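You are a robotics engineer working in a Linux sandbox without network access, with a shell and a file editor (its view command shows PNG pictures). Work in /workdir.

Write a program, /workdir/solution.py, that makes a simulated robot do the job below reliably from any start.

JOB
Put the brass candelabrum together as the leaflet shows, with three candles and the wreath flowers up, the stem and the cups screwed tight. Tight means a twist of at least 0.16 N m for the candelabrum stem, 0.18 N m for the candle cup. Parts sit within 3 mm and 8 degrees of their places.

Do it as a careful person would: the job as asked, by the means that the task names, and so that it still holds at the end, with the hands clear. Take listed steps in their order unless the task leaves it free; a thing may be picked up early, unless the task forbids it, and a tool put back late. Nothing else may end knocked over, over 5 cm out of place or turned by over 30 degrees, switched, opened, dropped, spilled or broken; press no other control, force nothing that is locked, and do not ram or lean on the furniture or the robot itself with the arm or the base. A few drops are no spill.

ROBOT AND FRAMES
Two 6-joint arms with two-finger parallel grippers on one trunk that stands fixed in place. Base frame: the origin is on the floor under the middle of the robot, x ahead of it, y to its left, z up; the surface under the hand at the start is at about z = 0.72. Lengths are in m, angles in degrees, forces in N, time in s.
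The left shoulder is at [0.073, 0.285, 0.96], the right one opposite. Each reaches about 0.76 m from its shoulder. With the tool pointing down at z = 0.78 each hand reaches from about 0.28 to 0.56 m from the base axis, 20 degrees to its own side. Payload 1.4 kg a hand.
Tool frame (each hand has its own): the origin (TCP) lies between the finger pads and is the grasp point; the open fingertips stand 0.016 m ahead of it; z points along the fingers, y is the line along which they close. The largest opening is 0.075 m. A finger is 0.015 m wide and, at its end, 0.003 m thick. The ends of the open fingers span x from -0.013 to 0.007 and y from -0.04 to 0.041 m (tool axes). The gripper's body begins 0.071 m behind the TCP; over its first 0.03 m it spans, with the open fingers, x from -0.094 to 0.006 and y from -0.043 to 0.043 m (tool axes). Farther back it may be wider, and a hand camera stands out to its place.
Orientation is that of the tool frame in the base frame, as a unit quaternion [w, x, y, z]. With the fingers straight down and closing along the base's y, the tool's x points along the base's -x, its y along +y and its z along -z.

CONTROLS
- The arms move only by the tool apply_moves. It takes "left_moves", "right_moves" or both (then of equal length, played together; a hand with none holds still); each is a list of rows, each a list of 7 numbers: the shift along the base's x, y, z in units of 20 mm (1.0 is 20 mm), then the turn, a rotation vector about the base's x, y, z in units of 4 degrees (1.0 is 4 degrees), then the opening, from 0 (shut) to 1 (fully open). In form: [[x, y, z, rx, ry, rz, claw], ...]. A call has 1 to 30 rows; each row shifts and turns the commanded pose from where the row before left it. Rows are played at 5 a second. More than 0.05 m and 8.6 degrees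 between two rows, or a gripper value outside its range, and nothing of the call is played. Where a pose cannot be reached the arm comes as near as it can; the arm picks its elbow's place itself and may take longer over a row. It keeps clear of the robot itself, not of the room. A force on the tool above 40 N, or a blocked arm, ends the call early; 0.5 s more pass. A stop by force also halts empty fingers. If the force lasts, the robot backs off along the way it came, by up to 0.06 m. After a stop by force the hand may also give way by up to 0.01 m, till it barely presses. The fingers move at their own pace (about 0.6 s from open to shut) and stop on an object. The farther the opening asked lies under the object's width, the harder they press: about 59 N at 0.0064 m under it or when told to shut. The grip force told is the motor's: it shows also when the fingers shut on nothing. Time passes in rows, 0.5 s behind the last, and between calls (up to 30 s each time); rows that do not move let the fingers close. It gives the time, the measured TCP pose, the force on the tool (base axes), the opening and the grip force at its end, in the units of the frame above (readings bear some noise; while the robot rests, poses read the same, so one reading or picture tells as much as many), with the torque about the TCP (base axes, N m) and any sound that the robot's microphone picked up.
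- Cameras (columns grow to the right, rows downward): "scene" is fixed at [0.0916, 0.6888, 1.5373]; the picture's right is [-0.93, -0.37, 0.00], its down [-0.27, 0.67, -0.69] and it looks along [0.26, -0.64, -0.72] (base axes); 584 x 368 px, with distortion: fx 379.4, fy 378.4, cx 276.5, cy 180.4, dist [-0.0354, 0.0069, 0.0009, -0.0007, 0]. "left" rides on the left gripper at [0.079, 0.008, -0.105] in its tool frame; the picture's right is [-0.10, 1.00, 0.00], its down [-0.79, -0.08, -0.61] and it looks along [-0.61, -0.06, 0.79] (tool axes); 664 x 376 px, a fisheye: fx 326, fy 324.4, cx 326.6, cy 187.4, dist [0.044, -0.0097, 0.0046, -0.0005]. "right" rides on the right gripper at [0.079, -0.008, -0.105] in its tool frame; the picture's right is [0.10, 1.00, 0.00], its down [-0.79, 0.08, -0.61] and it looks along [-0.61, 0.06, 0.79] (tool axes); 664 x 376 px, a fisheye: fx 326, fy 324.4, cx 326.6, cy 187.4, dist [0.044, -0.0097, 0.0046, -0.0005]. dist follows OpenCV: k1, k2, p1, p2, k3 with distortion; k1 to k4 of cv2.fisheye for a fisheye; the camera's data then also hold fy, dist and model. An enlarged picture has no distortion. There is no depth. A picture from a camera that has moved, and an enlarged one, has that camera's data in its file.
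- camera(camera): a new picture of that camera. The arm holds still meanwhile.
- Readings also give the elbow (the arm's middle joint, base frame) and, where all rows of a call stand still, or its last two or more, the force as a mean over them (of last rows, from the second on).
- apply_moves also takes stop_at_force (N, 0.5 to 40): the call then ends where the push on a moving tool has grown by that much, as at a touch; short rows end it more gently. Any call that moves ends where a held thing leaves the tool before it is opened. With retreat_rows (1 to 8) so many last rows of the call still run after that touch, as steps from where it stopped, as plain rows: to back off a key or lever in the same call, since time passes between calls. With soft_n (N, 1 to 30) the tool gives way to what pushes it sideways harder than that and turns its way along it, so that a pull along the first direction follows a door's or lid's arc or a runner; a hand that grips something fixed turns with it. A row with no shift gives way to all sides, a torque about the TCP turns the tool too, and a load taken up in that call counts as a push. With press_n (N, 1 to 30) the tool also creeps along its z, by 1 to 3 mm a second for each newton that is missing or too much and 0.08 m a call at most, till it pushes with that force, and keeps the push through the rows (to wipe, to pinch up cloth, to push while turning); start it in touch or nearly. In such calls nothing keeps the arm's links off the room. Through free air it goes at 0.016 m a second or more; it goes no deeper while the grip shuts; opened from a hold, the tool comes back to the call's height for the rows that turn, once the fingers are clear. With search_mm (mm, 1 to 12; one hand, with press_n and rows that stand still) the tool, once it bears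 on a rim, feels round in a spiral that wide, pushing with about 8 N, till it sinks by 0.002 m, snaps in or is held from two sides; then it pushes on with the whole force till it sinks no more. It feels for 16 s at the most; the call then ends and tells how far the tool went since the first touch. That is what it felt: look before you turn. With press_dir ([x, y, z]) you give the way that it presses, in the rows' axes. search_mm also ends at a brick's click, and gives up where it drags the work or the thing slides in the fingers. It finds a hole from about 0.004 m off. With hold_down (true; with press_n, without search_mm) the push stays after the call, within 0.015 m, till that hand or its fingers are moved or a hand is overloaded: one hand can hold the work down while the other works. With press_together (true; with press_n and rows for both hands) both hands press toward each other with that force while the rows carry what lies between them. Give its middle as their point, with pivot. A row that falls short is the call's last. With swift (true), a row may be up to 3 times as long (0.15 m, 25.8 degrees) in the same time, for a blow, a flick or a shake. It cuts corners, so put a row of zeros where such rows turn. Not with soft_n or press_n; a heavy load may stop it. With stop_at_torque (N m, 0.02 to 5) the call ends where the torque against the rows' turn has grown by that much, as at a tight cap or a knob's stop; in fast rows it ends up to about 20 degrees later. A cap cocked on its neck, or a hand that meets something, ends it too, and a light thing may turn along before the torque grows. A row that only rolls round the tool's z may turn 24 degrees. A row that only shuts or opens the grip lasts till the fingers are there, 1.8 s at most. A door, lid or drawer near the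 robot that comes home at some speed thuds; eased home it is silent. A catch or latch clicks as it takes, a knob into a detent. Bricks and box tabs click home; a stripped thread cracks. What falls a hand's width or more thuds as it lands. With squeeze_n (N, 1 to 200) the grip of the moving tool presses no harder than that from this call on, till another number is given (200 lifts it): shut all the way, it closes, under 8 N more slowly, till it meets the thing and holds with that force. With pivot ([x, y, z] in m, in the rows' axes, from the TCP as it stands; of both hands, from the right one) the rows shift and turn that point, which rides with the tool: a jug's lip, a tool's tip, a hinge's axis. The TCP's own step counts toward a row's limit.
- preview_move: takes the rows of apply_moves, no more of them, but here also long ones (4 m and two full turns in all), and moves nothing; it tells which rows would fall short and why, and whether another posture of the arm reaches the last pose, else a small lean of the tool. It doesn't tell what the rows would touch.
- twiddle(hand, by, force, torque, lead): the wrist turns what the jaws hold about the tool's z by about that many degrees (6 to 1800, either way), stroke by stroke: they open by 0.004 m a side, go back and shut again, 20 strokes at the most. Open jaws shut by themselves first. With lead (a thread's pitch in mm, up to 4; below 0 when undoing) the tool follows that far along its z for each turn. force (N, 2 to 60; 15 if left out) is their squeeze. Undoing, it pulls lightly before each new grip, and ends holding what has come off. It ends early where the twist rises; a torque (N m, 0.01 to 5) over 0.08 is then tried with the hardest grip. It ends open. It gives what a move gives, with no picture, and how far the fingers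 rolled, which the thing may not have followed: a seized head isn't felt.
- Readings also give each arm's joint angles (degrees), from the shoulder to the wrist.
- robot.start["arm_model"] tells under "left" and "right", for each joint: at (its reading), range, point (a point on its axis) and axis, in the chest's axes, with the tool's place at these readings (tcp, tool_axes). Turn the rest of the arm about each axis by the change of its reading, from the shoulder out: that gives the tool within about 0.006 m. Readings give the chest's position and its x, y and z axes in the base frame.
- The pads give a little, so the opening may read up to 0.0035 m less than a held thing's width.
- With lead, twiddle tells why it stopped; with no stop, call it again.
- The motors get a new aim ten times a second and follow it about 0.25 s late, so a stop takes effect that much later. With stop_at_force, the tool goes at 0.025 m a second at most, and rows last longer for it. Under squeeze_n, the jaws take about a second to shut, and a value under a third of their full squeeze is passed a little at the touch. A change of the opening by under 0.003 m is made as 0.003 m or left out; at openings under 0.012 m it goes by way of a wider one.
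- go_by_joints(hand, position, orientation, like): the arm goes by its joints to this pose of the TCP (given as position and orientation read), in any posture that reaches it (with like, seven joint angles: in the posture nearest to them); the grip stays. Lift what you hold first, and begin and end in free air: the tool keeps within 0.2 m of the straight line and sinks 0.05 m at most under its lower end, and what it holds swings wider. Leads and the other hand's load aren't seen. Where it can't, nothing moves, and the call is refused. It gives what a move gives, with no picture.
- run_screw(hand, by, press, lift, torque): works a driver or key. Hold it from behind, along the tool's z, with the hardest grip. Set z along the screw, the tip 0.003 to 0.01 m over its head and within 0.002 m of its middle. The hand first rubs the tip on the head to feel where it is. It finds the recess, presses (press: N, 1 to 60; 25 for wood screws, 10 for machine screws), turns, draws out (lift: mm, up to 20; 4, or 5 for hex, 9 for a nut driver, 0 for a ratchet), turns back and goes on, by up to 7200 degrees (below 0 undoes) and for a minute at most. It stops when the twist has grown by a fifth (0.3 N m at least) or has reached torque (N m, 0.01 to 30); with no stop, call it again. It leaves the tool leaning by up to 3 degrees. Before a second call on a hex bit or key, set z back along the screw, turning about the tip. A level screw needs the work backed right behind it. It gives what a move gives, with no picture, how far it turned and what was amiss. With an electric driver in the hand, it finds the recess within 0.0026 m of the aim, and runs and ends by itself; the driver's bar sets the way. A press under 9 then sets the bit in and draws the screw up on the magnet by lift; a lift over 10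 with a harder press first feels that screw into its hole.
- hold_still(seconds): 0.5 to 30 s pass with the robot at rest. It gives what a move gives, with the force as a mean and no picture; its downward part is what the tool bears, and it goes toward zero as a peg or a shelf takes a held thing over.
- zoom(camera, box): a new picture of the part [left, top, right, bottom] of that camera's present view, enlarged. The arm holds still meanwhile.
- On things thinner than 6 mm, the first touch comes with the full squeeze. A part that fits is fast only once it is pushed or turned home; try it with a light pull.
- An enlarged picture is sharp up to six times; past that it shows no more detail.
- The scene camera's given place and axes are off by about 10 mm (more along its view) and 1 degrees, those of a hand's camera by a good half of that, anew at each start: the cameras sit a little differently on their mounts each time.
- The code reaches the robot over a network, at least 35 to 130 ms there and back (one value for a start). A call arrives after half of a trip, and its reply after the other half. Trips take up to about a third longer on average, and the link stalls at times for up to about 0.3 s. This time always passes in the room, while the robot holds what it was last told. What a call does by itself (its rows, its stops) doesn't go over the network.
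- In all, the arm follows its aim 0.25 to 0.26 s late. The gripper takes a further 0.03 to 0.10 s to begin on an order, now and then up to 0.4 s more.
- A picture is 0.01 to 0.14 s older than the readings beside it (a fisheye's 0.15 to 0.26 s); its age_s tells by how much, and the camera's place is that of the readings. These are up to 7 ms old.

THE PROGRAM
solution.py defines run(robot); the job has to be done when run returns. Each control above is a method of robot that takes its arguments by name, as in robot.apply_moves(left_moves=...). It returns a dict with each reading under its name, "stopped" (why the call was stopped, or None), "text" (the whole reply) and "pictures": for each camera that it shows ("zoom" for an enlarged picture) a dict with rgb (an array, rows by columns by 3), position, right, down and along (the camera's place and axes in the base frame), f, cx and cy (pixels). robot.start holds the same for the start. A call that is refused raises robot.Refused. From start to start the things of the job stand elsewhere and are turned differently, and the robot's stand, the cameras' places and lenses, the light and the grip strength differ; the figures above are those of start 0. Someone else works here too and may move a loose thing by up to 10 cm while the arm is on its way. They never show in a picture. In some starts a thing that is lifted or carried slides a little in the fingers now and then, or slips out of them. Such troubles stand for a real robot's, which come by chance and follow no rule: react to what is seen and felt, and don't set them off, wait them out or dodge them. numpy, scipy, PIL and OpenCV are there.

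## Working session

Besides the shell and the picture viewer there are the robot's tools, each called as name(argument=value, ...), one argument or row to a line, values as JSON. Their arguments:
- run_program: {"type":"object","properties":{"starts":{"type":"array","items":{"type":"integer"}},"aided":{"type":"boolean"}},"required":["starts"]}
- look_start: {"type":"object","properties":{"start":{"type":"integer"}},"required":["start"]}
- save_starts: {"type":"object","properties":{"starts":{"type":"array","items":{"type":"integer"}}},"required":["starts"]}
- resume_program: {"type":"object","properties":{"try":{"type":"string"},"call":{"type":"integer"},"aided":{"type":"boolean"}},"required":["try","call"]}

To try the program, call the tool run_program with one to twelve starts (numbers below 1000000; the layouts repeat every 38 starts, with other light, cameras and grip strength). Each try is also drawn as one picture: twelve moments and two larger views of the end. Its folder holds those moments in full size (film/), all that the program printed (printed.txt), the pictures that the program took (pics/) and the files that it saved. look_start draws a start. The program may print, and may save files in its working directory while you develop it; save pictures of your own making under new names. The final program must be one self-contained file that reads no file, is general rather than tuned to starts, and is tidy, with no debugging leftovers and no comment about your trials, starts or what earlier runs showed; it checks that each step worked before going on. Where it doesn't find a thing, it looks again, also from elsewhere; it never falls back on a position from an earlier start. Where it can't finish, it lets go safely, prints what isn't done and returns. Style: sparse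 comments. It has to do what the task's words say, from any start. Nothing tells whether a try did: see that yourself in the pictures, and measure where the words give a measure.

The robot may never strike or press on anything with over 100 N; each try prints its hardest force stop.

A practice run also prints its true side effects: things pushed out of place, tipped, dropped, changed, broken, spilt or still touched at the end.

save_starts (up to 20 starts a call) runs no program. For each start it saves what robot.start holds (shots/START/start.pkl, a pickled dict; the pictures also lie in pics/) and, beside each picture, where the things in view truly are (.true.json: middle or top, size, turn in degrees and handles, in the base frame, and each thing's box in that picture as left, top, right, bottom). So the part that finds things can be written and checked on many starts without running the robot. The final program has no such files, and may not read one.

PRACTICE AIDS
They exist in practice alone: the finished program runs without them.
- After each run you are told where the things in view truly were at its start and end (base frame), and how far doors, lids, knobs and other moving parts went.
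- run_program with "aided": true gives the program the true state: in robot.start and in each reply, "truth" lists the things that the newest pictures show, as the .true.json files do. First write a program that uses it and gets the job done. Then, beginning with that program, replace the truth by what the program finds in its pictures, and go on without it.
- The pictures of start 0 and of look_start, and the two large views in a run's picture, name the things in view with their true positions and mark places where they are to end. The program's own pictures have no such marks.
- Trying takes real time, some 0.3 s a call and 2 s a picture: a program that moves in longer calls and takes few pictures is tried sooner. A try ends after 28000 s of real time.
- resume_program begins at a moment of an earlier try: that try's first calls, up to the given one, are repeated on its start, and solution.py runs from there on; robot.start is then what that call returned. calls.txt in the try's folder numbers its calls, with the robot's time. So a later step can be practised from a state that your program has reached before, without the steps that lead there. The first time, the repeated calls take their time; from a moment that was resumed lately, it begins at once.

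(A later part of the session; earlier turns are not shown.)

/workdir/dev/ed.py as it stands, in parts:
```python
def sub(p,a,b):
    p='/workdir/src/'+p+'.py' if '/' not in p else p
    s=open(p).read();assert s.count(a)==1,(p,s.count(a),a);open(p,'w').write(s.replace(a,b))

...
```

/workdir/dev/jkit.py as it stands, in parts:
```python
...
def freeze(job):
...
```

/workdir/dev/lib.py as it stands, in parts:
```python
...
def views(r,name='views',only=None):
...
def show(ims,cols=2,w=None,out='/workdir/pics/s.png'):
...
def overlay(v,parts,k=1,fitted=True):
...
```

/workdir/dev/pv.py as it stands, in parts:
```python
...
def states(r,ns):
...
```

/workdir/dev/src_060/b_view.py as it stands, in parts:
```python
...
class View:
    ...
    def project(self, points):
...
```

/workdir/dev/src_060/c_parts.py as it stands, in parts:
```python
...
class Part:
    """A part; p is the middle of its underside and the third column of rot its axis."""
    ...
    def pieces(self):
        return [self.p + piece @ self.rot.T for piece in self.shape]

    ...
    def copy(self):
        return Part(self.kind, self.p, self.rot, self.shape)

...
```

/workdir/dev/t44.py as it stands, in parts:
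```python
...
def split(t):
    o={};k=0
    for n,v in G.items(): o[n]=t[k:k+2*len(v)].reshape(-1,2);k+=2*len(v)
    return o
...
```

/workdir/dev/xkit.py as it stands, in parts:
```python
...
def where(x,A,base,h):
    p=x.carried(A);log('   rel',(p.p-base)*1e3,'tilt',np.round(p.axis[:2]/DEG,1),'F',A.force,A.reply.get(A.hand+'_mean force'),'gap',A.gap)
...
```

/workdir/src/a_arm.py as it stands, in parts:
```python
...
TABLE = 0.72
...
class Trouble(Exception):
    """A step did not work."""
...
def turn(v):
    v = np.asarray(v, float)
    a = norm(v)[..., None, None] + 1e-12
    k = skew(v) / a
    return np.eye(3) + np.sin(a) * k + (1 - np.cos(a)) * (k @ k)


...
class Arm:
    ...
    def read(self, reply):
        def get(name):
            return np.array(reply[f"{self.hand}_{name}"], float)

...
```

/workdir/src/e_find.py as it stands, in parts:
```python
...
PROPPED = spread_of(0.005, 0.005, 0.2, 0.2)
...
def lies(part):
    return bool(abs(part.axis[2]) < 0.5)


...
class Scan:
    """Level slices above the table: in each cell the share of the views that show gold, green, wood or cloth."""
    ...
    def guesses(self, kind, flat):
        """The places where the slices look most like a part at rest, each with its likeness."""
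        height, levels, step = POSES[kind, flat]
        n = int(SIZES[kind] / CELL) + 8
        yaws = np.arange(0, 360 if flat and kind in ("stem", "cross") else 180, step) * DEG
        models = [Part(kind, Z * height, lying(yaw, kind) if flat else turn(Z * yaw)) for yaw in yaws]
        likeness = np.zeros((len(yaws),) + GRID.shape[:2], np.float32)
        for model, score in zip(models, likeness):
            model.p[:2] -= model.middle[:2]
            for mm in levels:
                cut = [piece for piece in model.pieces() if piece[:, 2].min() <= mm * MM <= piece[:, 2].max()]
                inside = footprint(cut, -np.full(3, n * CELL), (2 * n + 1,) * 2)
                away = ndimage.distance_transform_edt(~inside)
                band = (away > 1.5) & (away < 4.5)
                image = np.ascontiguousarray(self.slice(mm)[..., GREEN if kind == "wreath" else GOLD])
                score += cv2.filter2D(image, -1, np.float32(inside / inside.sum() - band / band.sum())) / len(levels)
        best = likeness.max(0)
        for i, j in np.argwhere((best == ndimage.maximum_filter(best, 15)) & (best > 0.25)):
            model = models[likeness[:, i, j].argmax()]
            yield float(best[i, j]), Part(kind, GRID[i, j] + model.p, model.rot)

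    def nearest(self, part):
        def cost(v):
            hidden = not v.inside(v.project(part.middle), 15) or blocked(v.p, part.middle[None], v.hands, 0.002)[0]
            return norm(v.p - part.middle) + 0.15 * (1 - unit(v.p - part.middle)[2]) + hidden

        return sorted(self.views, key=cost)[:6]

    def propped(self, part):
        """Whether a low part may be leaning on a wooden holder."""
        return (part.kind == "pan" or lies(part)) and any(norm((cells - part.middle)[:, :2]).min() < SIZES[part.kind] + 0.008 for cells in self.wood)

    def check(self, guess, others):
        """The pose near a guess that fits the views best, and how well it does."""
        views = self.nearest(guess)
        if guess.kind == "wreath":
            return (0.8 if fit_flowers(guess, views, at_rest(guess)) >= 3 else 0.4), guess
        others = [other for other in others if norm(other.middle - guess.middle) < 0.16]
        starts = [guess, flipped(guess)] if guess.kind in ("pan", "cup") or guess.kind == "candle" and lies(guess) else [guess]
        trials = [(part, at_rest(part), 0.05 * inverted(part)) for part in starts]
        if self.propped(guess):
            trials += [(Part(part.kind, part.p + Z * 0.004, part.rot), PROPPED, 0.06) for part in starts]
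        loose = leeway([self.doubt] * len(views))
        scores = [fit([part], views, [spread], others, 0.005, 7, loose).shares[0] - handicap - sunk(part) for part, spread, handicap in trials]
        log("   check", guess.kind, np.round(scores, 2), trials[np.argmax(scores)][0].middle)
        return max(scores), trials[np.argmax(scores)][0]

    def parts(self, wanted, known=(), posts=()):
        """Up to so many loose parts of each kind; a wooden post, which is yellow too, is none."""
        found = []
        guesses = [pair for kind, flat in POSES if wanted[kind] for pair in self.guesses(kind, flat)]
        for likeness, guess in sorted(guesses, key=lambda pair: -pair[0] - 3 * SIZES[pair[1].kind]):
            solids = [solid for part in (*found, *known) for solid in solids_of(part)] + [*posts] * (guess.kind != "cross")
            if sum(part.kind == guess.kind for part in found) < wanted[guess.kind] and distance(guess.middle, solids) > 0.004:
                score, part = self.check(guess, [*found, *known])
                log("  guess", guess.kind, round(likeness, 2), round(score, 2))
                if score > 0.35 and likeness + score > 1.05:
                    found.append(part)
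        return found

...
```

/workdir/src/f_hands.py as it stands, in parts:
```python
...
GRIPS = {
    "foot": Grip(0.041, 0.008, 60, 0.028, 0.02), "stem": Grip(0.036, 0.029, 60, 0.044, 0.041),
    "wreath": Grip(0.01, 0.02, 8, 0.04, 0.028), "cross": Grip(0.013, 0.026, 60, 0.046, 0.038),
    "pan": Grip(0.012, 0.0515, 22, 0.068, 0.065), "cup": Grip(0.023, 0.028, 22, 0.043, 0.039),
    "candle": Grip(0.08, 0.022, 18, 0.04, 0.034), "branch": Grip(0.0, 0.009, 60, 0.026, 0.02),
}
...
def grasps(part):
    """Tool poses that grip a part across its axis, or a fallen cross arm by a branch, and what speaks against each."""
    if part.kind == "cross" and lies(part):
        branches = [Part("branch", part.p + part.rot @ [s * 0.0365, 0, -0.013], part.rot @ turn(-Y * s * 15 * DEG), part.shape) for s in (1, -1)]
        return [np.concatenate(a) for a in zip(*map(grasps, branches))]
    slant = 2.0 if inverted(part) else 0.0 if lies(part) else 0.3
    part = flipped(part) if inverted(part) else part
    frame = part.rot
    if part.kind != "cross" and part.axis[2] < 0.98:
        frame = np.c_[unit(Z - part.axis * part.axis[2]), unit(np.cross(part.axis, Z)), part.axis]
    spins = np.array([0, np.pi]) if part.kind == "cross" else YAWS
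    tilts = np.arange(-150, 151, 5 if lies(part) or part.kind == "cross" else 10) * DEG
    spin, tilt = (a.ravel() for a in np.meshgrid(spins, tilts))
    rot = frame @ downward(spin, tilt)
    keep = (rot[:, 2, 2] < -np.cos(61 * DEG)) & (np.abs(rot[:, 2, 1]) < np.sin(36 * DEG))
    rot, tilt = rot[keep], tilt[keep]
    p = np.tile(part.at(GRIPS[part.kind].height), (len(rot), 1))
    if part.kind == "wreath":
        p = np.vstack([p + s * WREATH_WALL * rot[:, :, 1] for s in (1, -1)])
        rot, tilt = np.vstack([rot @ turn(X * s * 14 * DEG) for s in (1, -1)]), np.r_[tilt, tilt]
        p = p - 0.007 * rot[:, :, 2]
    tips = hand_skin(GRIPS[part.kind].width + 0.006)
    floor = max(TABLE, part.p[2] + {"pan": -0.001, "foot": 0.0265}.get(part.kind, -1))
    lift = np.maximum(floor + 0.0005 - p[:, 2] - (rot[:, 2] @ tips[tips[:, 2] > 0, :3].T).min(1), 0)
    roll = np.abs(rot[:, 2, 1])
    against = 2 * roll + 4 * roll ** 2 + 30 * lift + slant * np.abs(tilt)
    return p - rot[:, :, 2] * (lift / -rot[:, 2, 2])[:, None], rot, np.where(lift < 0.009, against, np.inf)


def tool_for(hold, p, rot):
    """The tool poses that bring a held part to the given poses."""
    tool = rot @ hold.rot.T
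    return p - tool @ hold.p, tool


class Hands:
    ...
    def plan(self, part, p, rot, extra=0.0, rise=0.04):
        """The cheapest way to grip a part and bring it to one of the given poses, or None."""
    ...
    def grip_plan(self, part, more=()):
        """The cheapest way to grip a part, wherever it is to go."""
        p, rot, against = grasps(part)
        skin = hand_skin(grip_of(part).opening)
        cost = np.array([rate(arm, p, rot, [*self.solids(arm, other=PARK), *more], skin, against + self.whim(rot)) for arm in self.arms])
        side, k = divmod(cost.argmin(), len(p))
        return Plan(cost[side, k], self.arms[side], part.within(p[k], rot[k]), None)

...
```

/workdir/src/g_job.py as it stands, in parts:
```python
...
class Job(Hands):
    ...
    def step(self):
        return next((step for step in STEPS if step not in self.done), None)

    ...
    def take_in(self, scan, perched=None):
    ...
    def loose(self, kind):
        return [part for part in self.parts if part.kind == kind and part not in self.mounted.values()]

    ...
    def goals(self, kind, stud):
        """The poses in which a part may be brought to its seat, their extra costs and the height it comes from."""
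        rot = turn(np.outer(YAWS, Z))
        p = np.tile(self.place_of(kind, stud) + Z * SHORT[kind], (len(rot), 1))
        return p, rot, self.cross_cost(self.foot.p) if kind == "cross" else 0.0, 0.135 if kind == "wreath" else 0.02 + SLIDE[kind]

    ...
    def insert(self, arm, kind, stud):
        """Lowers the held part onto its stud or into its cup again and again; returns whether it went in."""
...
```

```bash
cd /workdir && cat dev/build.py dev/pv.py dev/jkit.py dev/top.py dev/sum.py; ls runs | tail -8; df -h . | tail -1
```

```text
import sys,glob
src=''.join(open(f).read() for f in sorted(glob.glob('/workdir/src/*.py')))
if len(sys.argv)>1:
    src+='\n\n'+open('/workdir/dev/devkit.py').read()
    for f in sys.argv[1:]:
        if f!='dev': src+='\n\n'+open(f).read()
open('/workdir/solution.py','w').write(src)
compile(src,'solution.py','exec')
exec(open('/workdir/dev/lib.py').read())
import io
exec(open('/workdir/dev/jkit.py').read().split('def tell')[0])
def truths(r):
    out={}
    with open(rundir(r)+'/truth.pkl','rb') as f:
        while True:
            try: n,t=pickle.load(f);out[n]=t
            except EOFError: return out
def rd(r): return f'/workdir/runs/{r}'
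rundir=lambda r:glob.glob(f'/workdir/runs/{r}')[0] if 'start' in r else sorted(glob.glob(f'/workdir/runs/{r}*'))[-1]
def states(r,ns):
    out={}
    class U(pickle.Unpickler):
        def persistent_load(s,k): return {'robot':lambda:None,'none':lambda:None,'hidden':lambda:pickle.load(open(rundir(r)+'/hidden.pkl','rb')),'class':lambda:globals()[k[1]],'rgb':lambda:np.zeros(k[1],np.uint8),'shape':lambda:SHAPES[k[1]]}[k[0]]()
    with open(rundir(r)+'/states.pkl','rb') as f:
        while True:
            try: m,b=pickle.load(f)
            except EOFError: return out
            if ns is None or m in ns:
                job=Job.__new__(Job);job.__dict__.update(U(io.BytesIO(unz(b))).load());out[m]=job
def label(im,t): im=np.ascontiguousarray(im);cv2.putText(im,t,(5,28),0,im.shape[1]/700,(255,0,0),2);return im
def pic(r,n,j):
    import json
    C=[int(l.split()[0]) for l in open(rundir(r)+'/calls.txt') if l.split()[-1]=='zoom'];F=sorted(glob.glob(rundir(r)+'/pics/*_zoom.png'),key=lambda f:int(os.path.basename(f).split('_')[0]));assert len(C)==len(F),(len(C),len(F))
    f=F[C.index(n)];z=json.load(open(f[:-4]+'.json'));z['rgb']=cv2.imread(f)[...,::-1].copy()
    a=min(j.arms,key=lambda a:norm(a.camera()[0]-z['position']));return View(z,a),a
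if __name__=='__main__':
    ims=[]
    for a in sys.argv[2:]:
        r,ns=a.split(':');ns=[int(n) for n in ns.split(',')];V=views(r);S=states(r,ns)
        for n in ns:
            for v in [v for v in V if v.call==n]:
                j=S[n];parts=j.built()+[p for p in j.parts if p.kind==v.tag and norm((p.p-j.foot.p)[:2])<.13 and p.p[2]>TABLE+.003 and p not in j.mounted.values()]
                ims.append(label(overlay(v,parts) if sys.argv[1][-1]=='o' else v.rgb,f'{r[-2:]}:{n} {v.hand}'))
    c=int(sys.argv[1].rstrip('o'));show(ims,c,min(664,1800//c))
import io,time,zlib
def unz(b): return zlib.decompress(b) if b[0]==0x78 else b
class Counted:
    """wraps the robot; snapshots the job before each call"""
    def __init__(s,robot,n=0):
        s.r,s.n,s.start,s.Refused,s.job=robot,n,robot.start,robot.Refused,None
        s.f=open('states.pkl','wb');s.t=open('truth.pkl','wb');s.wall=[];s.last=time.time()
    def snap(s):
        if s.job is None: return
        pickle.dump((s.n,zlib.compress(freeze(s.job),1)),s.f);s.f.flush()
    def note(s,k,r):
        if 'truth' in r and k in('camera','zoom'): pickle.dump((s.n,[{a:t[a] for a in('name','centre','yaw','tilt')} for t in r['truth'] if t['foot_top_z'][0]>.6 and t['centre'][0]<.75 and abs(t['centre'][1])<.62]),s.t);s.t.flush()
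    def __getattr__(s,k):
        def f(**a):
            t0=time.time();s.snap();t=time.time();r=getattr(s.r,k)(**a);s.n+=1;s.wall.append((k,len(a.get('left_moves') or a.get('right_moves') or []),time.time()-t,t0-s.last,r.get('time')));s.last=time.time();s.note(k,r);return r
        return f
def freeze(job):
    class P(pickle.Pickler):
        def persistent_id(s,o):
            if isinstance(o,Counted) or type(o).__name__=='Robot': return ('robot',)
            if isinstance(o,View): return ('none',)
            if o is job.hidden and o is not None:
                if not os.path.exists('hidden.pkl'): pickle.dump(o,open('hidden.pkl','wb'))
                return ('hidden',)
            if isinstance(o,type) and o.__name__ in globals() and globals()[o.__name__] is o: return ('class',o.__name__)
            if isinstance(o,np.ndarray) and o.ndim==3 and o.dtype==np.uint8: return ('rgb',o.shape)
            if isinstance(o,list):
                for k,v in SHAPES.items():
                    if o is v: return ('shape',k)
    b=io.BytesIO();P(b).dump(job.__dict__);return b.getvalue()
def thaw(run,n,robot,cls=None):
    import glob
    class U(pickle.Unpickler):
        def persistent_load(s,k): return {'robot':lambda:robot,'none':lambda:None,'hidden':lambda:pickle.load(open(f'/workdir/runs/{run}'+'/hidden.pkl','rb')),'class':lambda:globals()[k[1]],'rgb':lambda:np.zeros(k[1],np.uint8),'shape':lambda:SHAPES[k[1]]}[k[0]]()
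    with open(f'/workdir/runs/{run}'+'/states.pkl','rb') as f:
        while True:
            try: m,b=pickle.load(f)
            except EOFError: assert n is None;break
            if m==n: break
    job=(cls or Job).__new__(cls or Job);job.__dict__.update(U(io.BytesIO(unz(b))).load())
    if robot is not None: robot.job=job
    if not hasattr(job,'site'):
        job.site=Part('foot',job.foot.p)
        if job.cross: job.cross.rot=job.foot.rot
        job.stand(job.site.p,job.site.rot)
    return job
def tell(job,names):
    seen={}
    for c in('left','right'):
        for t in job.arms[0].robot.camera(camera=c).get('truth',[]):
            if any(n in t['name'] for n in names) and norm(np.array(t['centre'][:2])-job.foot.p[:2])<.12: seen[t['name'],tuple(t['centre'])]=t
    for t in seen.values(): log('   TRUE',t['name'],t['centre'],'yaw',t['yaw'],'tilt',t['tilt'],t['foot_top_z'])
def run(robot):
    import traceback
    global ROBOT
    ROBOT=Counted(robot,globals().get('CALL',0))
    try: main(ROBOT)
    except Exception: log(''.join(traceback.format_exc().splitlines(True)[-9:]))
    ROBOT.snap();W=ROBOT.wall;pickle.dump(W,open('wall.pkl','wb'));log('wall',{k:(sum(w[0]==k for w in W),round(sum(w[2] for w in W if w[0]==k))) for k in{w[0] for w in W}},'rows',sum(w[1] for w in W),'compute',round(sum(w[3] for w in W)))
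_log=log
def log(*w): _log(f'[{ROBOT.n}]' if 'ROBOT' in globals() else '',*w)
# usage: top.py RUN_startS:n[,n] ... -> pics/s.png top view of the believed scene
import sys;ARGS=sys.argv[1:];sys.argv=['']
__name__='x';exec(open('dev/pv.py').read())
def top(j,txt='',S=700):
    im=np.full((int(.6*S),int(1.3*S),3),255,np.uint8)
    gx,gy=np.meshgrid(.72-np.arange(im.shape[0])/S,.65-np.arange(im.shape[1])/S,indexing='ij')
    for solids,col in((j.fixtures,(150,150,150)),(j.clutter,(255,80,80)),([s for p in j.parts for s in solids_of(p)],(220,160,0))):
        for h,w in((.25,.25),(.1,.45),(.04,.7),(.012,1),(.003,1)):
            m=distance(np.dstack([gx,gy,0*gx+TABLE+h]),solids)<0
            im[m]=np.array(col)*w+255*(1-w)
    for x in(.2,.3,.4,.5,.6): im[int((.72-x)*S),::4]=0
    for y in np.arange(-.6,.61,.1): im[::4,int((.65-y)*S)]=0
    return label(im,txt)
ims=[]
for a in ARGS:
    r,ns=a.split(':');ns=[int(n) for n in ns.split(',')]
    for n,j in states(r,ns).items(): ims.append(top(j,f'{r}:{n}'))
if ims: show(ims,2,800)
import sys,glob,re
for d in sorted(glob.glob(f'/workdir/runs/{sys.argv[1]}*'),key=lambda d:int(d.split('start')[1])):
    L=open(d+'/log.txt').read().splitlines();out=[]
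    for l in L:
        m=re.match(r"\[(\d+)\] (== done|!! setback) \('(\w+)', (-?\d)\)(.*)",l)
        if m: out.append(f"{m[3]}{m[4] if m[3] in('pan','cup','candle') else ''}@{m[1]}" if m[2][0]=='=' else f"\n      !![{m[1]}] {m[3]}{m[4]}:{m[5][:70]}")
        elif 'Error' in l or 'File "' in l: out.append('\n'+l)
    print(d.split('/')[-1],' '.join(out),'|',L[-1].split('rows')[-1])
061_start16
061_start9
062_start13
062_start17
062_start18
062_start19
062_start20
062_start21
/dev/vda        252G  8.1G   74G  10% /
```

```bash
cd /workdir && cat dev/lib.py dev/devkit.py; python3 dev/sum.py 062
```

```text
import glob,pickle,sys,os
for _f in sorted(glob.glob('/workdir/src/*.py')): exec(compile(open(_f).read(),_f,'exec'),globals())
np.set_printoptions(precision=4,suppress=True,linewidth=150)
def rundir(r): return f'/workdir/runs/{r}' if 'start' in r else sorted(glob.glob(f'/workdir/runs/{r}*'))[-1]
def views(r,name='views',only=None):
    out=[]
    for fn in sorted(glob.glob(rundir(r)+f'/{name}*.pkl')):
        f=open(fn,'rb')
        while True:
            try: d=pickle.load(f)
            except EOFError: break
            if only and not only(d): continue
            v=View.__new__(View)
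            if d['rgb'].ndim<3: d['rgb']=cv2.imdecode(d['rgb'],1)
            v.__dict__.update(d);out.append(v)
            if hasattr(v,'hands') and v.hands[0].shape[1]==3: v.hands=[ConvexHull(k).equations for k in v.hands]
    return out
def poly(im,uv,col=(255,0,255),k=1):
    cv2.polylines(im,[np.round(((uv+.5)*k-.5)*16).astype(np.int32)],False,col,1,cv2.LINE_AA,4)
def dots(im,uv,col=(255,0,255),k=1):
    for u in np.reshape(uv,(-1,2)):
        u=np.round((u+.5)*k-.5).astype(int)
        if 0<=u[0]<im.shape[1] and 0<=u[1]<im.shape[0]: im[u[1],u[0]]=col
def show(ims,cols=2,w=None,out='/workdir/pics/s.png'):
    ims=[np.dstack([i]*3) if i.ndim==2 else i for i in ims]
    W=w or max(i.shape[1] for i in ims)
    ims=[cv2.resize(i,(W,int(i.shape[0]*W/i.shape[1])),interpolation=cv2.INTER_AREA if W<i.shape[1] else cv2.INTER_CUBIC) for i in ims]
    rows=[]
    for k in range(0,len(ims),cols):
        r=ims[k:k+cols];H=max(i.shape[0] for i in r)
        r=np.hstack([np.pad(i,((0,H-i.shape[0]),(0,0),(0,0))) for i in r]);rows.append(np.pad(r,((0,0),(0,W*cols-r.shape[1]),(0,0))))
    cv2.imwrite(out,np.vstack(rows)[...,::-1])
def rect(v,o,u,w,ur,wr,s,grid=5,gamma=1):
    """plane o+a*u+b*w, ranges in mm, s px/mm"""
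    a,b=np.meshgrid(np.arange(ur[0],ur[1],1/s),np.arange(wr[1],wr[0],-1/s))
    im=sample(v.rgb,v.project(np.array(o)+MM*(a[...,None]*np.array(u)+b[...,None]*np.array(w))))
    im=(255*(im/255.)**gamma).astype(np.uint8);g=im.copy()
    for k in range(-400,400,grid):
        x=int(round((k-ur[0])*s));y=int(round((wr[1]-k)*s))
        cv2.line(g,(x,0),(x,im.shape[0]),(0,255,255));cv2.line(g,(0,y),(im.shape[1],y),(0,255,255))
    im=cv2.addWeighted(im,.72,g,.28,0)
    for k in range(-400,400,2*grid):
        cv2.putText(im,str(k),(int((k-ur[0])*s)-6,10),0,.35,(255,0,255));cv2.putText(im,str(k),(0,int((wr[1]-k)*s)+4),0,.35,(255,0,255))
    return im
def overlay(v,parts,k=1,fitted=True):
    im=cv2.resize(v.rgb,None,fx=k,fy=k,interpolation=cv2.INTER_CUBIC) if k!=1 else v.rgb.copy()
    p,r=v.p,v.rot
    if fitted and hasattr(v,'fitted'): v.p,v.rot=v.fitted
    for part in parts:
        P,uv,nn,_=outline(v,part.pieces(),pitch=3/k);b=blocked(v.p,P,v.hands,.0012)
        dots(im,uv[~b],(255,0,255),k);dots(im,uv[b],(0,255,255),k)
    v.p,v.rot=p,r
    return im
def rehand(V):
    for v in V:
        if not hasattr(v,'hands'): v.hands=hand_pieces(v.tcp,v.tool,v.gap,True)
    return V
import sys, pickle, os
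np.set_printoptions(precision=4, suppress=True, linewidth=150)
LOGF = open("log.txt", "w", buffering=1)
VIEWF = [open("views00.pkl", "wb")]
def log(*w): print(*w, file=LOGF)
def keep(views, tag=""):
    for v in views:
        d = {k: x for k, x in v.__dict__.items() if not k.startswith('_')}; d['tag'] = tag; d['call'] = ROBOT.n
        d['rgb'] = cv2.imencode('.png', v.rgb)[1]
        if VIEWF[-1].tell() > 3e7: VIEWF.append(open(f"views{len(VIEWF):02d}.pkl", "wb"))
        pickle.dump(d, VIEWF[-1]); VIEWF[-1].flush()
def save_cal(arms, name):
    pickle.dump({h: (a.zero, a.eye, a.eye_rot) for h, a in arms.items()}, open(f"/workdir/dev/cal_{name}.pkl", "wb"))
def load_cal(arms, name):
    for h, c in pickle.load(open(f"/workdir/dev/cal_{name}.pkl", "rb")).items():
        arms[h].zero, arms[h].eye, arms[h].eye_rot = c
def truth(robot, name=None):
    return [t for t in robot.camera(camera="scene")["truth"] if name is None or name in t["name"]]
062_start13 
      !![68] foot0: the foot slipped out foot@147 
      !![198] stem0: the stem slipped out stem@343 
      !![359] wreath0: the wreath slipped out wreath@455 
      !![465] cross0: the cross slipped out 
      !![536] cross0: no loose cross is to be seen 
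      !![605] cross0: no loose cross is to be seen 
      !![674] cross0: no loose cross is to be seen 
      !![743] cross0: no loose cross is to be seen |  5009 compute 342
062_start17 
      !![76] foot0: the foot slipped out 
      !![158] foot0: the foot slipped out 
      !![254] foot0: the foot is not where it was foot@324 
      !![362] stem0: the stem slipped out 
      !![469] stem0: the candelabrum is not where it was 
      !![579] stem0: the stem is not on its stud 
      !![661] stem0: no loose stem is to be seen 
      !![744] stem0: no loose stem is to be seen |  5308 compute 418
062_start18 
      !![76] foot0: the foot slipped out foot@168 
      !![191] stem0: the stem slipped out stem@348 
      !![357] wreath0: the wreath slipped out wreath@467 
      !![476] cross0: the cross slipped out cross@578 |  4080 compute 309
062_start19 
      !![68] foot0: the foot slipped out foot@161 
      !![181] stem0: the stem slipped out stem@309 
      !![319] wreath0: the wreath slipped out wreath@412 
      !![421] cross0: the cross slipped out cross@528 |  3655 compute 305
062_start20 
      !![76] foot0: the foot slipped out foot@163 
      !![192] stem0: the stem slipped out stem@338 
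      !![346] wreath0: the wreath slipped out wreath@441 
      !![464] cross0: the cross slipped out 
      !![542] cross0: neither hand can bring a cross to its place 
      !![619] cross0: neither hand can bring a cross to its place 
      !![687] cross0: neither hand can bring a cross to its place 
      !![757] cross0: neither hand can bring a cross to its place |  5349 compute 381
062_start21 
      !![67] foot0: the foot slipped out foot@145 
      !![188] stem0: the cup is not where it was 
      !![261] stem0: the stem slipped out stem@411 
      !![421] wreath0: the wreath slipped out wreath@513 
      !![522] cross0: the cross slipped out 
      !![582] cross0: neither hand can bring a cross to its place 
      !![644] cross0: no loose cross is to be seen 
      !![706] cross0: no loose cross is to be seen 
      !![775] cross0: no loose cross is to be seen |  5047 compute 388
```

```bash
cd /workdir && cat > dev/t54.py <<'EOF'
import sys;ARGS=sys.argv[1:];sys.argv=['']
__name__='x';exec(open('dev/pv.py').read())
ims=[]
for a in ARGS:
    r,n0=a.split(':');n0=int(n0)
    V=views(r,only=lambda d:d['tag']=='again' and d['call']>n0)
    c=min(v.call for v in V);V=[v for v in V if v.call==c]
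    j=states(r,[c])[c]
    screens = [piece for part in j.mounted.values() if part.kind != "wreath" for piece in part.pieces()]
    sc=Scan(V,j.hidden,screens)
    T=[t for t in j.arms[0].reply['truth']+j.arms[1].reply['truth'] if 'cross' in t['name'] or 'stand' in t['name']]
    print(r,c,len(V),[(t['name'],t['centre'],t['yaw'],t['tilt']) for t in T[:2]])
    G=sorted([*sc.guesses('cross',False),*sc.guesses('cross',True)],key=lambda g:-g[0])[:3]
    known=[j.foot,*j.mounted.values()]
    R=[]
    for l,g in G:
        p0=g.p.copy();s,p=sc.check(g,known);R.append((s,p));print('  ',round(l,2),lies(g),p0,round(s,2),p.p,p.axis)
    s,p=max(R,key=lambda x:x[0])
    for v in sc.nearest(p)[:3]:
        im=overlay(v,[p],3,False);u=((v.project(p.middle)+.5)*3).astype(int)
        im=np.pad(im,((300,300),(300,300),(0,0)))[u[1]:u[1]+600,u[0]:u[0]+600];ims.append(im)
show(ims,3,500)
EOF
python3 dev/t54.py 062_start13:465 062_start20:464 062_start21:522 | grep -v check
```

```text
062_start13 529 28 [('cross arm', [0.559, 0.487, 0.784], 9.0, 16), ('cross arm', [0.559, 0.487, 0.784], 9.0, 16)]
   0.29 False [0.556 0.478 0.782] 0.24 [0.5606 0.4786 0.7822] [ 0.0024 -0.0023  1.    ]
   0.25 True [ 0.461  -0.3443  0.733 ] 0.08 [ 0.4616 -0.3411  0.7331] [ 0.0896 -0.9703  0.2247]
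062_start20 527 27 [('cross arm', [0.439, 0.416, 0.736], 18.0, 90), ('cross arm', [0.439, 0.416, 0.736], 18.0, 90)]
   0.6 True [0.449  0.3973 0.733 ] 0.47 [0.4482 0.3971 0.7335] [ 0.2902 -0.9307  0.2225]
   0.28 False [ 0.48  -0.266  0.782] 0.17 [ 0.4833 -0.2652  0.782 ] [0.0003 0.0004 1.    ]
   0.27 True [0.44   0.4271 0.733 ] 0.18 [0.4378 0.4264 0.7334] [-0.43    0.8747  0.2237]
062_start21 582 26 [('cross arm', [0.437, 0.439, 0.742], 9.0, 77), ('branch stand', [0.44, 0.448, 0.759], -83.0, 0)]
   0.51 True [0.447  0.4277 0.733 ] 0.57 [0.4446 0.4257 0.7433] [ 0.1515 -0.9755  0.1595]
   0.27 True [ 0.4195 -0.236   0.733 ] 0.09 [ 0.4198 -0.238   0.733 ] [-0.9491 -0.2204  0.2249]
   0.27 True [ 0.451  -0.3317  0.733 ] 0.12 [ 0.456  -0.3329  0.733 ] [0.1662 0.96   0.2252]
```

View /workdir/pics/s.png

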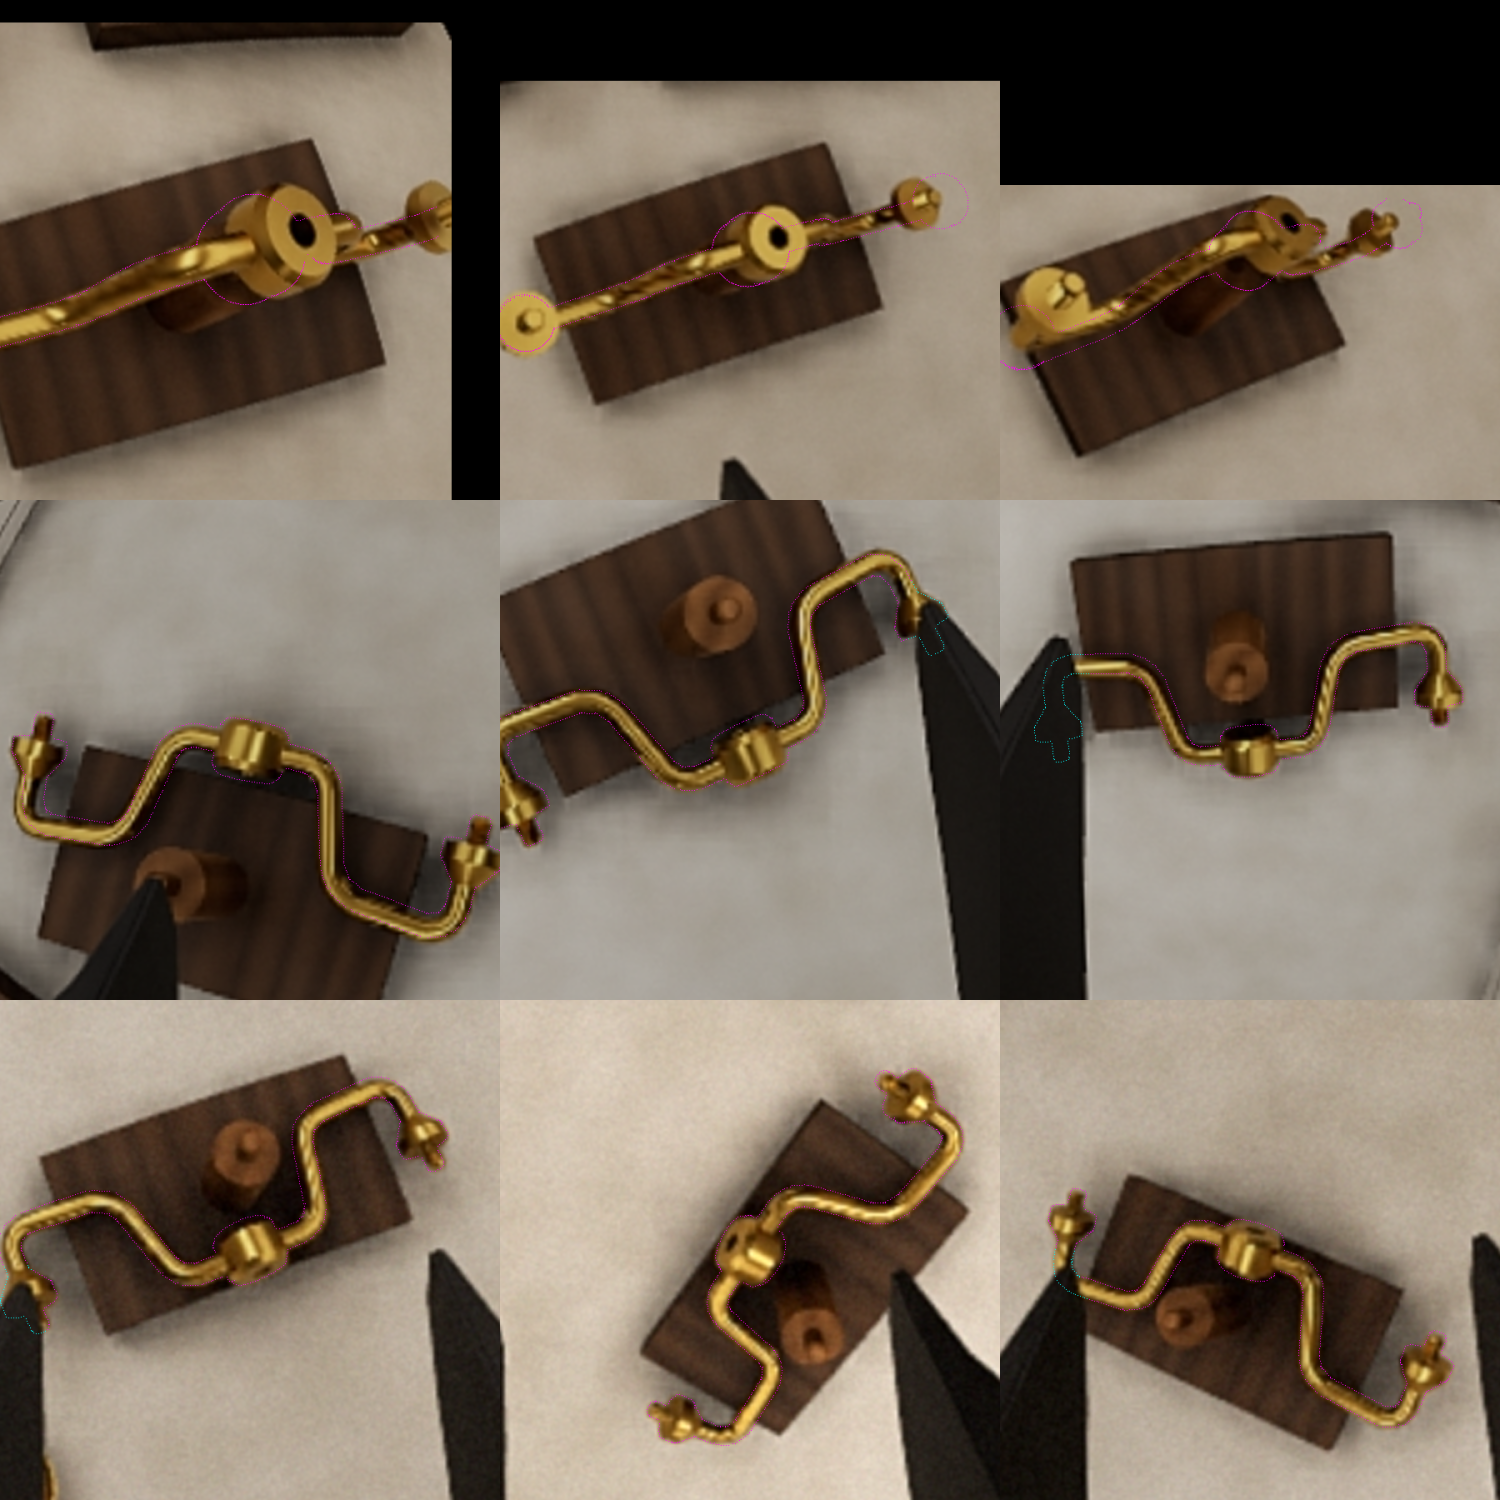

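```bash
cd /workdir && cat dev/ed.py && python3 - <<'EOF'
import sys;sys.path.insert(0,'dev');from ed import *
sub('e_find','''        """Whether a low part may be leaning on a wooden holder."""
        return (part.kind == "pan" or lies(part)) and any(''','''        """Whether a part may be leaning on a wooden holder."""
        return (part.kind in ("pan", "cross") or lies(part)) and any(''')
sub('e_find','''        if self.propped(guess):
            trials += [(Part(part.kind, part.p + Z * 0.004, part.rot), PROPPED, 0.06) for part in starts]
''','''        if self.propped(guess):
            if guess.kind == "cross":
                leans = (0 * X, X * 0.25, -X * 0.25) if lies(guess) else (Y * 0.28, -Y * 0.28, X * 0.2, -X * 0.2)
                starts = [Part("cross", guess.p + Z * 0.006, guess.rot @ turn(lean)) for lean in leans]
            trials += [(Part(part.kind, part.p + Z * 0.004, part.rot), PROPPED, 0.06) for part in starts]
''')
EOF
time python3 dev/t54.py 062_start13:465 062_start20:464 062_start21:522 062_start13:550 062_start20:560 062_start21:600 062_start21:650 | cut -c1-150
```

```text
def sub(p,a,b):
    p='/workdir/src/'+p+'.py' if '/' not in p else p
    s=open(p).read();assert s.count(a)==1,(p,s.count(a),a);open(p,'w').write(s.replace(a,b))

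def cut(f,a,b,new):
    p=f'/workdir/src/{f}.py';s=open(p).read();assert s.count(a)==1,a;i=s.index(a);j=s.index(b,i);open(p,'w').write(s[:i]+new+s[j:])
062_start13 529 28 [('cross arm', [0.559, 0.487, 0.784], 9.0, 16), ('cross arm', [0.559, 0.487, 0.784], 9.0, 16)]
   check cross [0.24 0.76 0.48 0.77 0.77] [0.5638 0.4784 0.8035]
   0.29 False [0.556 0.478 0.782] 0.77 [0.5609 0.4779 0.7939] [0.2868 0.0441 0.957 ]
   check cross [ 0.08  0.03 -0.05  0.04] [ 0.4625 -0.3508  0.7353]
   0.25 True [ 0.461  -0.3443  0.733 ] 0.08 [ 0.4616 -0.3411  0.7331] [ 0.0896 -0.9703  0.2247]
062_start20 527 27 [('cross arm', [0.439, 0.416, 0.736], 18.0, 90), ('cross arm', [0.439, 0.416, 0.736], 18.0, 90)]
   check cross [0.47 0.45 0.46 0.46] [0.4511 0.3878 0.7357]
   0.6 True [0.449  0.3973 0.733 ] 0.47 [0.4482 0.3971 0.7335] [ 0.2902 -0.9307  0.2225]
   check cross [0.17 0.06 0.1  0.1  0.11] [ 0.4833 -0.2652  0.792 ]
   0.28 False [ 0.48  -0.266  0.782] 0.17 [ 0.4833 -0.2652  0.782 ] [0.0003 0.0004 1.    ]
   check cross [0.18 0.12 0.12 0.1 ] [0.4335 0.4351 0.7356]
   0.27 True [0.44   0.4271 0.733 ] 0.18 [0.4378 0.4264 0.7334] [-0.43    0.8747  0.2237]
062_start21 582 26 [('cross arm', [0.437, 0.439, 0.742], 9.0, 77), ('branch stand', [0.44, 0.448, 0.759], -83.0, 0)]
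   check cross [0.42 0.56 0.57 0.56] [0.4461 0.4159 0.7451]
   0.51 True [0.447  0.4277 0.733 ] 0.57 [0.4446 0.4256 0.7435] [ 0.1514 -0.9756  0.1589]
   check cross [ 0.09  0.03 -0.52  0.03] [ 0.4103 -0.2402  0.7353]
   0.27 True [ 0.4195 -0.236   0.733 ] 0.09 [ 0.4198 -0.238   0.733 ] [-0.9491 -0.2204  0.2249]
   check cross [ 0.12 -0.67 -0.98  0.08] [ 0.4577 -0.3233  0.7353]
   0.27 True [ 0.451  -0.3317  0.733 ] 0.12 [ 0.456  -0.3329  0.733 ] [0.1662 0.96   0.2252]
062_start13 598 28 [('cross arm', [0.559, 0.487, 0.784], 9.0, 16), ('cross arm', [0.559, 0.487, 0.784], 9.0, 16)]
   check cross [ 0.09 -0.02 -0.17  0.05] [ 0.462  -0.3515  0.7352]
   0.26 True [ 0.461  -0.3423  0.733 ] 0.09 [ 0.4611 -0.3418  0.733 ] [ 0.0903 -0.9702  0.2249]
   check cross [ 0.08  0.02 -1.18  0.02] [ 0.5558 -0.3355  0.7352]
   0.26 True [ 0.551  -0.3417  0.733 ] 0.08 [ 0.5544 -0.3451  0.733 ] [0.1456 0.9635 0.2249]
062_start20 604 28 [('cross arm', [0.439, 0.416, 0.736], 18.0, 90), ('cross arm', [0.439, 0.416, 0.736], 18.0, 90)]
   check cross [0.45 0.45 0.44 0.45] [0.4508 0.3882 0.7345]
   0.63 True [0.449  0.3973 0.733 ] 0.45 [0.4478 0.3977 0.7347] [ 0.3009 -0.9535 -0.0174]
   check cross [0.13 0.07 0.09 0.07 0.09] [ 0.4822 -0.2665  0.792 ]
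   0.28 False [ 0.48  -0.266  0.782] 0.13 [ 0.4822 -0.2665  0.782 ] [-0.0001 -0.0002  1.    ]
   check cross [0.19 0.14 0.14 0.12] [0.4326 0.4348 0.7355]
   0.26 True [0.438  0.4271 0.733 ] 0.19 [0.4369 0.4261 0.7333] [-0.4296  0.8747  0.2243]
062_start21 644 28 [('cross arm', [0.437, 0.439, 0.742], 9.0, 77), ('branch stand', [0.44, 0.448, 0.759], -83.0, 0)]
   check cross [0.42 0.5  0.5  0.5 ] [0.4466 0.4156 0.745 ]
   0.52 True [0.447  0.4277 0.733 ] 0.5 [0.4451 0.4254 0.7434] [ 0.1518 -0.9762  0.1548]
   check cross [ 0.1  -0.05 -0.43  0.04] [ 0.4099 -0.2391  0.7352]
   0.26 True [ 0.4215 -0.236   0.733 ] 0.1 [ 0.4194 -0.2369  0.733 ] [-0.9478 -0.2259  0.225 ]
   check cross [ 0.13 -0.02  0.04  0.  ] [ 0.358  -0.3309  0.7352]
   0.26 True [ 0.359  -0.3223  0.733 ] 0.13 [ 0.3586 -0.3211  0.7329] [-0.0647 -0.9722  0.225 ]
062_start21 706 28 [('cross arm', [0.437, 0.439, 0.742], 9.0, 77), ('branch stand', [0.44, 0.448, 0.759], -83.0, 0)]
   check cross [0.43 0.52 0.52 0.52] [0.4462 0.416  0.7452]
   0.52 True [0.447  0.4277 0.733 ] 0.52 [0.4448 0.4257 0.7436] [ 0.1498 -0.9751  0.1633]
   check cross [ 0.12 -0.26 -0.1   0.06] [ 0.4574 -0.3238  0.7353]
   0.27 True [ 0.453  -0.3337  0.733 ] 0.12 [ 0.4557 -0.3334  0.7331] [0.1664 0.96   0.2251]
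   check cross [ 0.12 -0.16 -0.52  0.04] [ 0.4089 -0.2397  0.7352]
   0.27 True [ 0.4195 -0.236   0.733 ] 0.12 [ 0.4184 -0.2375  0.733 ] [-0.9481 -0.2248  0.225 ]
real	1m30.605s
user	2m18.638s
sys	0m1.761s
```

```bash
cd /workdir && python3 - <<'EOF'
import sys;sys.path.insert(0,'dev');from ed import *
sub('e_find','''(best == ndimage.maximum_filter(best, 15)) & (best > 0.25)):''','''(best == ndimage.maximum_filter(best, 15)) & (best > (0.17 if kind == "cross" and not flat else 0.25))):''')
sub('e_find','''                if score > 0.35 and likeness + score > 1.05:''','''                if score > 0.35 and (likeness + score > 1.05 or part.kind == "cross"):''')
cut('f_hands','''    floor = max(TABLE, part.p[2]''','''def tool_for''','''    floors = [max(TABLE, part.p[2] + {"pan": -0.001, "foot": 0.0265}.get(part.kind, -1))]
    underside = p[0, 2] - GRIPS[part.kind].width / 2 - 0.002
    if lies(part) and underside > TABLE + 0.002:
        floors.append(underside)
    floor, p, rot, tilt = np.repeat(floors, len(p)), *(np.concatenate([a] * len(floors)) for a in (p, rot, tilt))
    lift = np.maximum(floor + 0.0005 - p[:, 2] - (rot[:, 2] @ tips[tips[:, 2] > 0, :3].T).min(1), 0)
    roll = np.abs(rot[:, 2, 1])
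    against = np.where(lift < (0.011 if part.kind == "branch" else 0.009), 2 * roll + 4 * roll ** 2 + 30 * lift + slant * np.abs(tilt), np.inf)
    return p - rot[:, :, 2] * (lift / -rot[:, 2, 2])[:, None], rot, against


''')
EOF
cat > dev/t55.py <<'EOF'
import sys;ARGS=sys.argv[1:];sys.argv=['']
__name__='x';exec(open('dev/pv.py').read())
import time
_l=log
def log(*w):
    if 'cross' in str(w[:2]) and 'guess' in w[0] : _l(*w)
for a in ARGS:
    r,n0=a.split(':');n0=int(n0)
    V=views(r,only=lambda d:d['tag']=='again' and d['call']>n0)
    c=min(v.call for v in V);V=[v for v in V if v.call==c]
    j=states(r,[c])[c]
    screens = [piece for part in j.mounted.values() if part.kind != "wreath" for piece in part.pieces()]
    def no(*a): raise Trouble()
    j.park=no;t=time.time()
    j.take_in(Scan(V,j.hidden,screens))
    print(r,c,round(time.time()-t),[p.kind for p in j.parts])
    for part in j.loose(j.step[0]):
        pl=j.plan(part,*j.goals(*j.step));g=j.grip_plan(part)
        print('  ',part.p,part.axis,pl and (pl.cost,pl.arm.hand,pl.hold.p,pl.hold.axis),g.cost)
    pickle.dump(freeze(j),open(f'/tmp/j_{r}.pkl','wb'))
EOF
time python3 dev/t55.py 062_start13:550 062_start20:464 062_start21:600 | cut -c1-200; rm -f hidden.pkl
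```

```text
  guess cross 0.24 0.16
  guess cross 0.24 0.74
062_start13 598 18 ['foot', 'stem', 'wreath', 'pan', 'pan', 'pan', 'cup', 'cup', 'cup', 'candle', 'candle', 'candle', 'cross']
   [0.5606 0.4778 0.7937] [0.2867 0.0504 0.9567] (np.float64(2.855821662520916), 'left', array([0.0075, 0.    , 0.0106]), array([-0.5736,  0.    , -0.8192])) 2.047650772861352Traceback (most recent call last):
  File "/workdir/dev/t55.py", line 20, in <module>
    pickle.dump(freeze(j),open(f'/tmp/j_{r}.pkl','wb'))
                ~~~~~~^^^
  File "<string>", line 30, in freeze
_pickle.PicklingError: Can't pickle <function no at 0x7f71acfaa5c0>: import of module 'x' failed

real	0m19.786s
user	0m26.027s
sys	0m0.603s
```

```bash
cd /workdir && sed -i 's/^    pickle.dump(freeze/    del j.park;pickle.dump(freeze/' dev/t55.py && time python3 dev/t55.py 062_start20:464 062_start21:600 | cut -c1-200; rm -f hidden.pkl
```

```text
  guess cross 0.6 0.47
062_start20 527 18 ['foot', 'stem', 'wreath', 'pan', 'pan', 'cup', 'pan', 'cross', 'cup', 'cup', 'candle', 'candle', 'candle']
   [0.4482 0.3971 0.7335] [ 0.2902 -0.9307  0.2225] None inf
  guess cross 0.52 0.5
062_start21 644 15 ['foot', 'stem', 'wreath', 'pan', 'pan', 'pan', 'cup', 'cup', 'cross', 'cup', 'candle', 'candle', 'candle']
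   [0.4451 0.4254 0.7434] [ 0.1518 -0.9762  0.1548] (np.float64(13.137458983331163), 'left', array([-0.022 ,  0.0311,  0.0053]), array([-0.7591, -0.2527, -0.6   ])) 5.380301187905678
real	0m36.506s
user	0m49.104s
sys	0m0.767s
```

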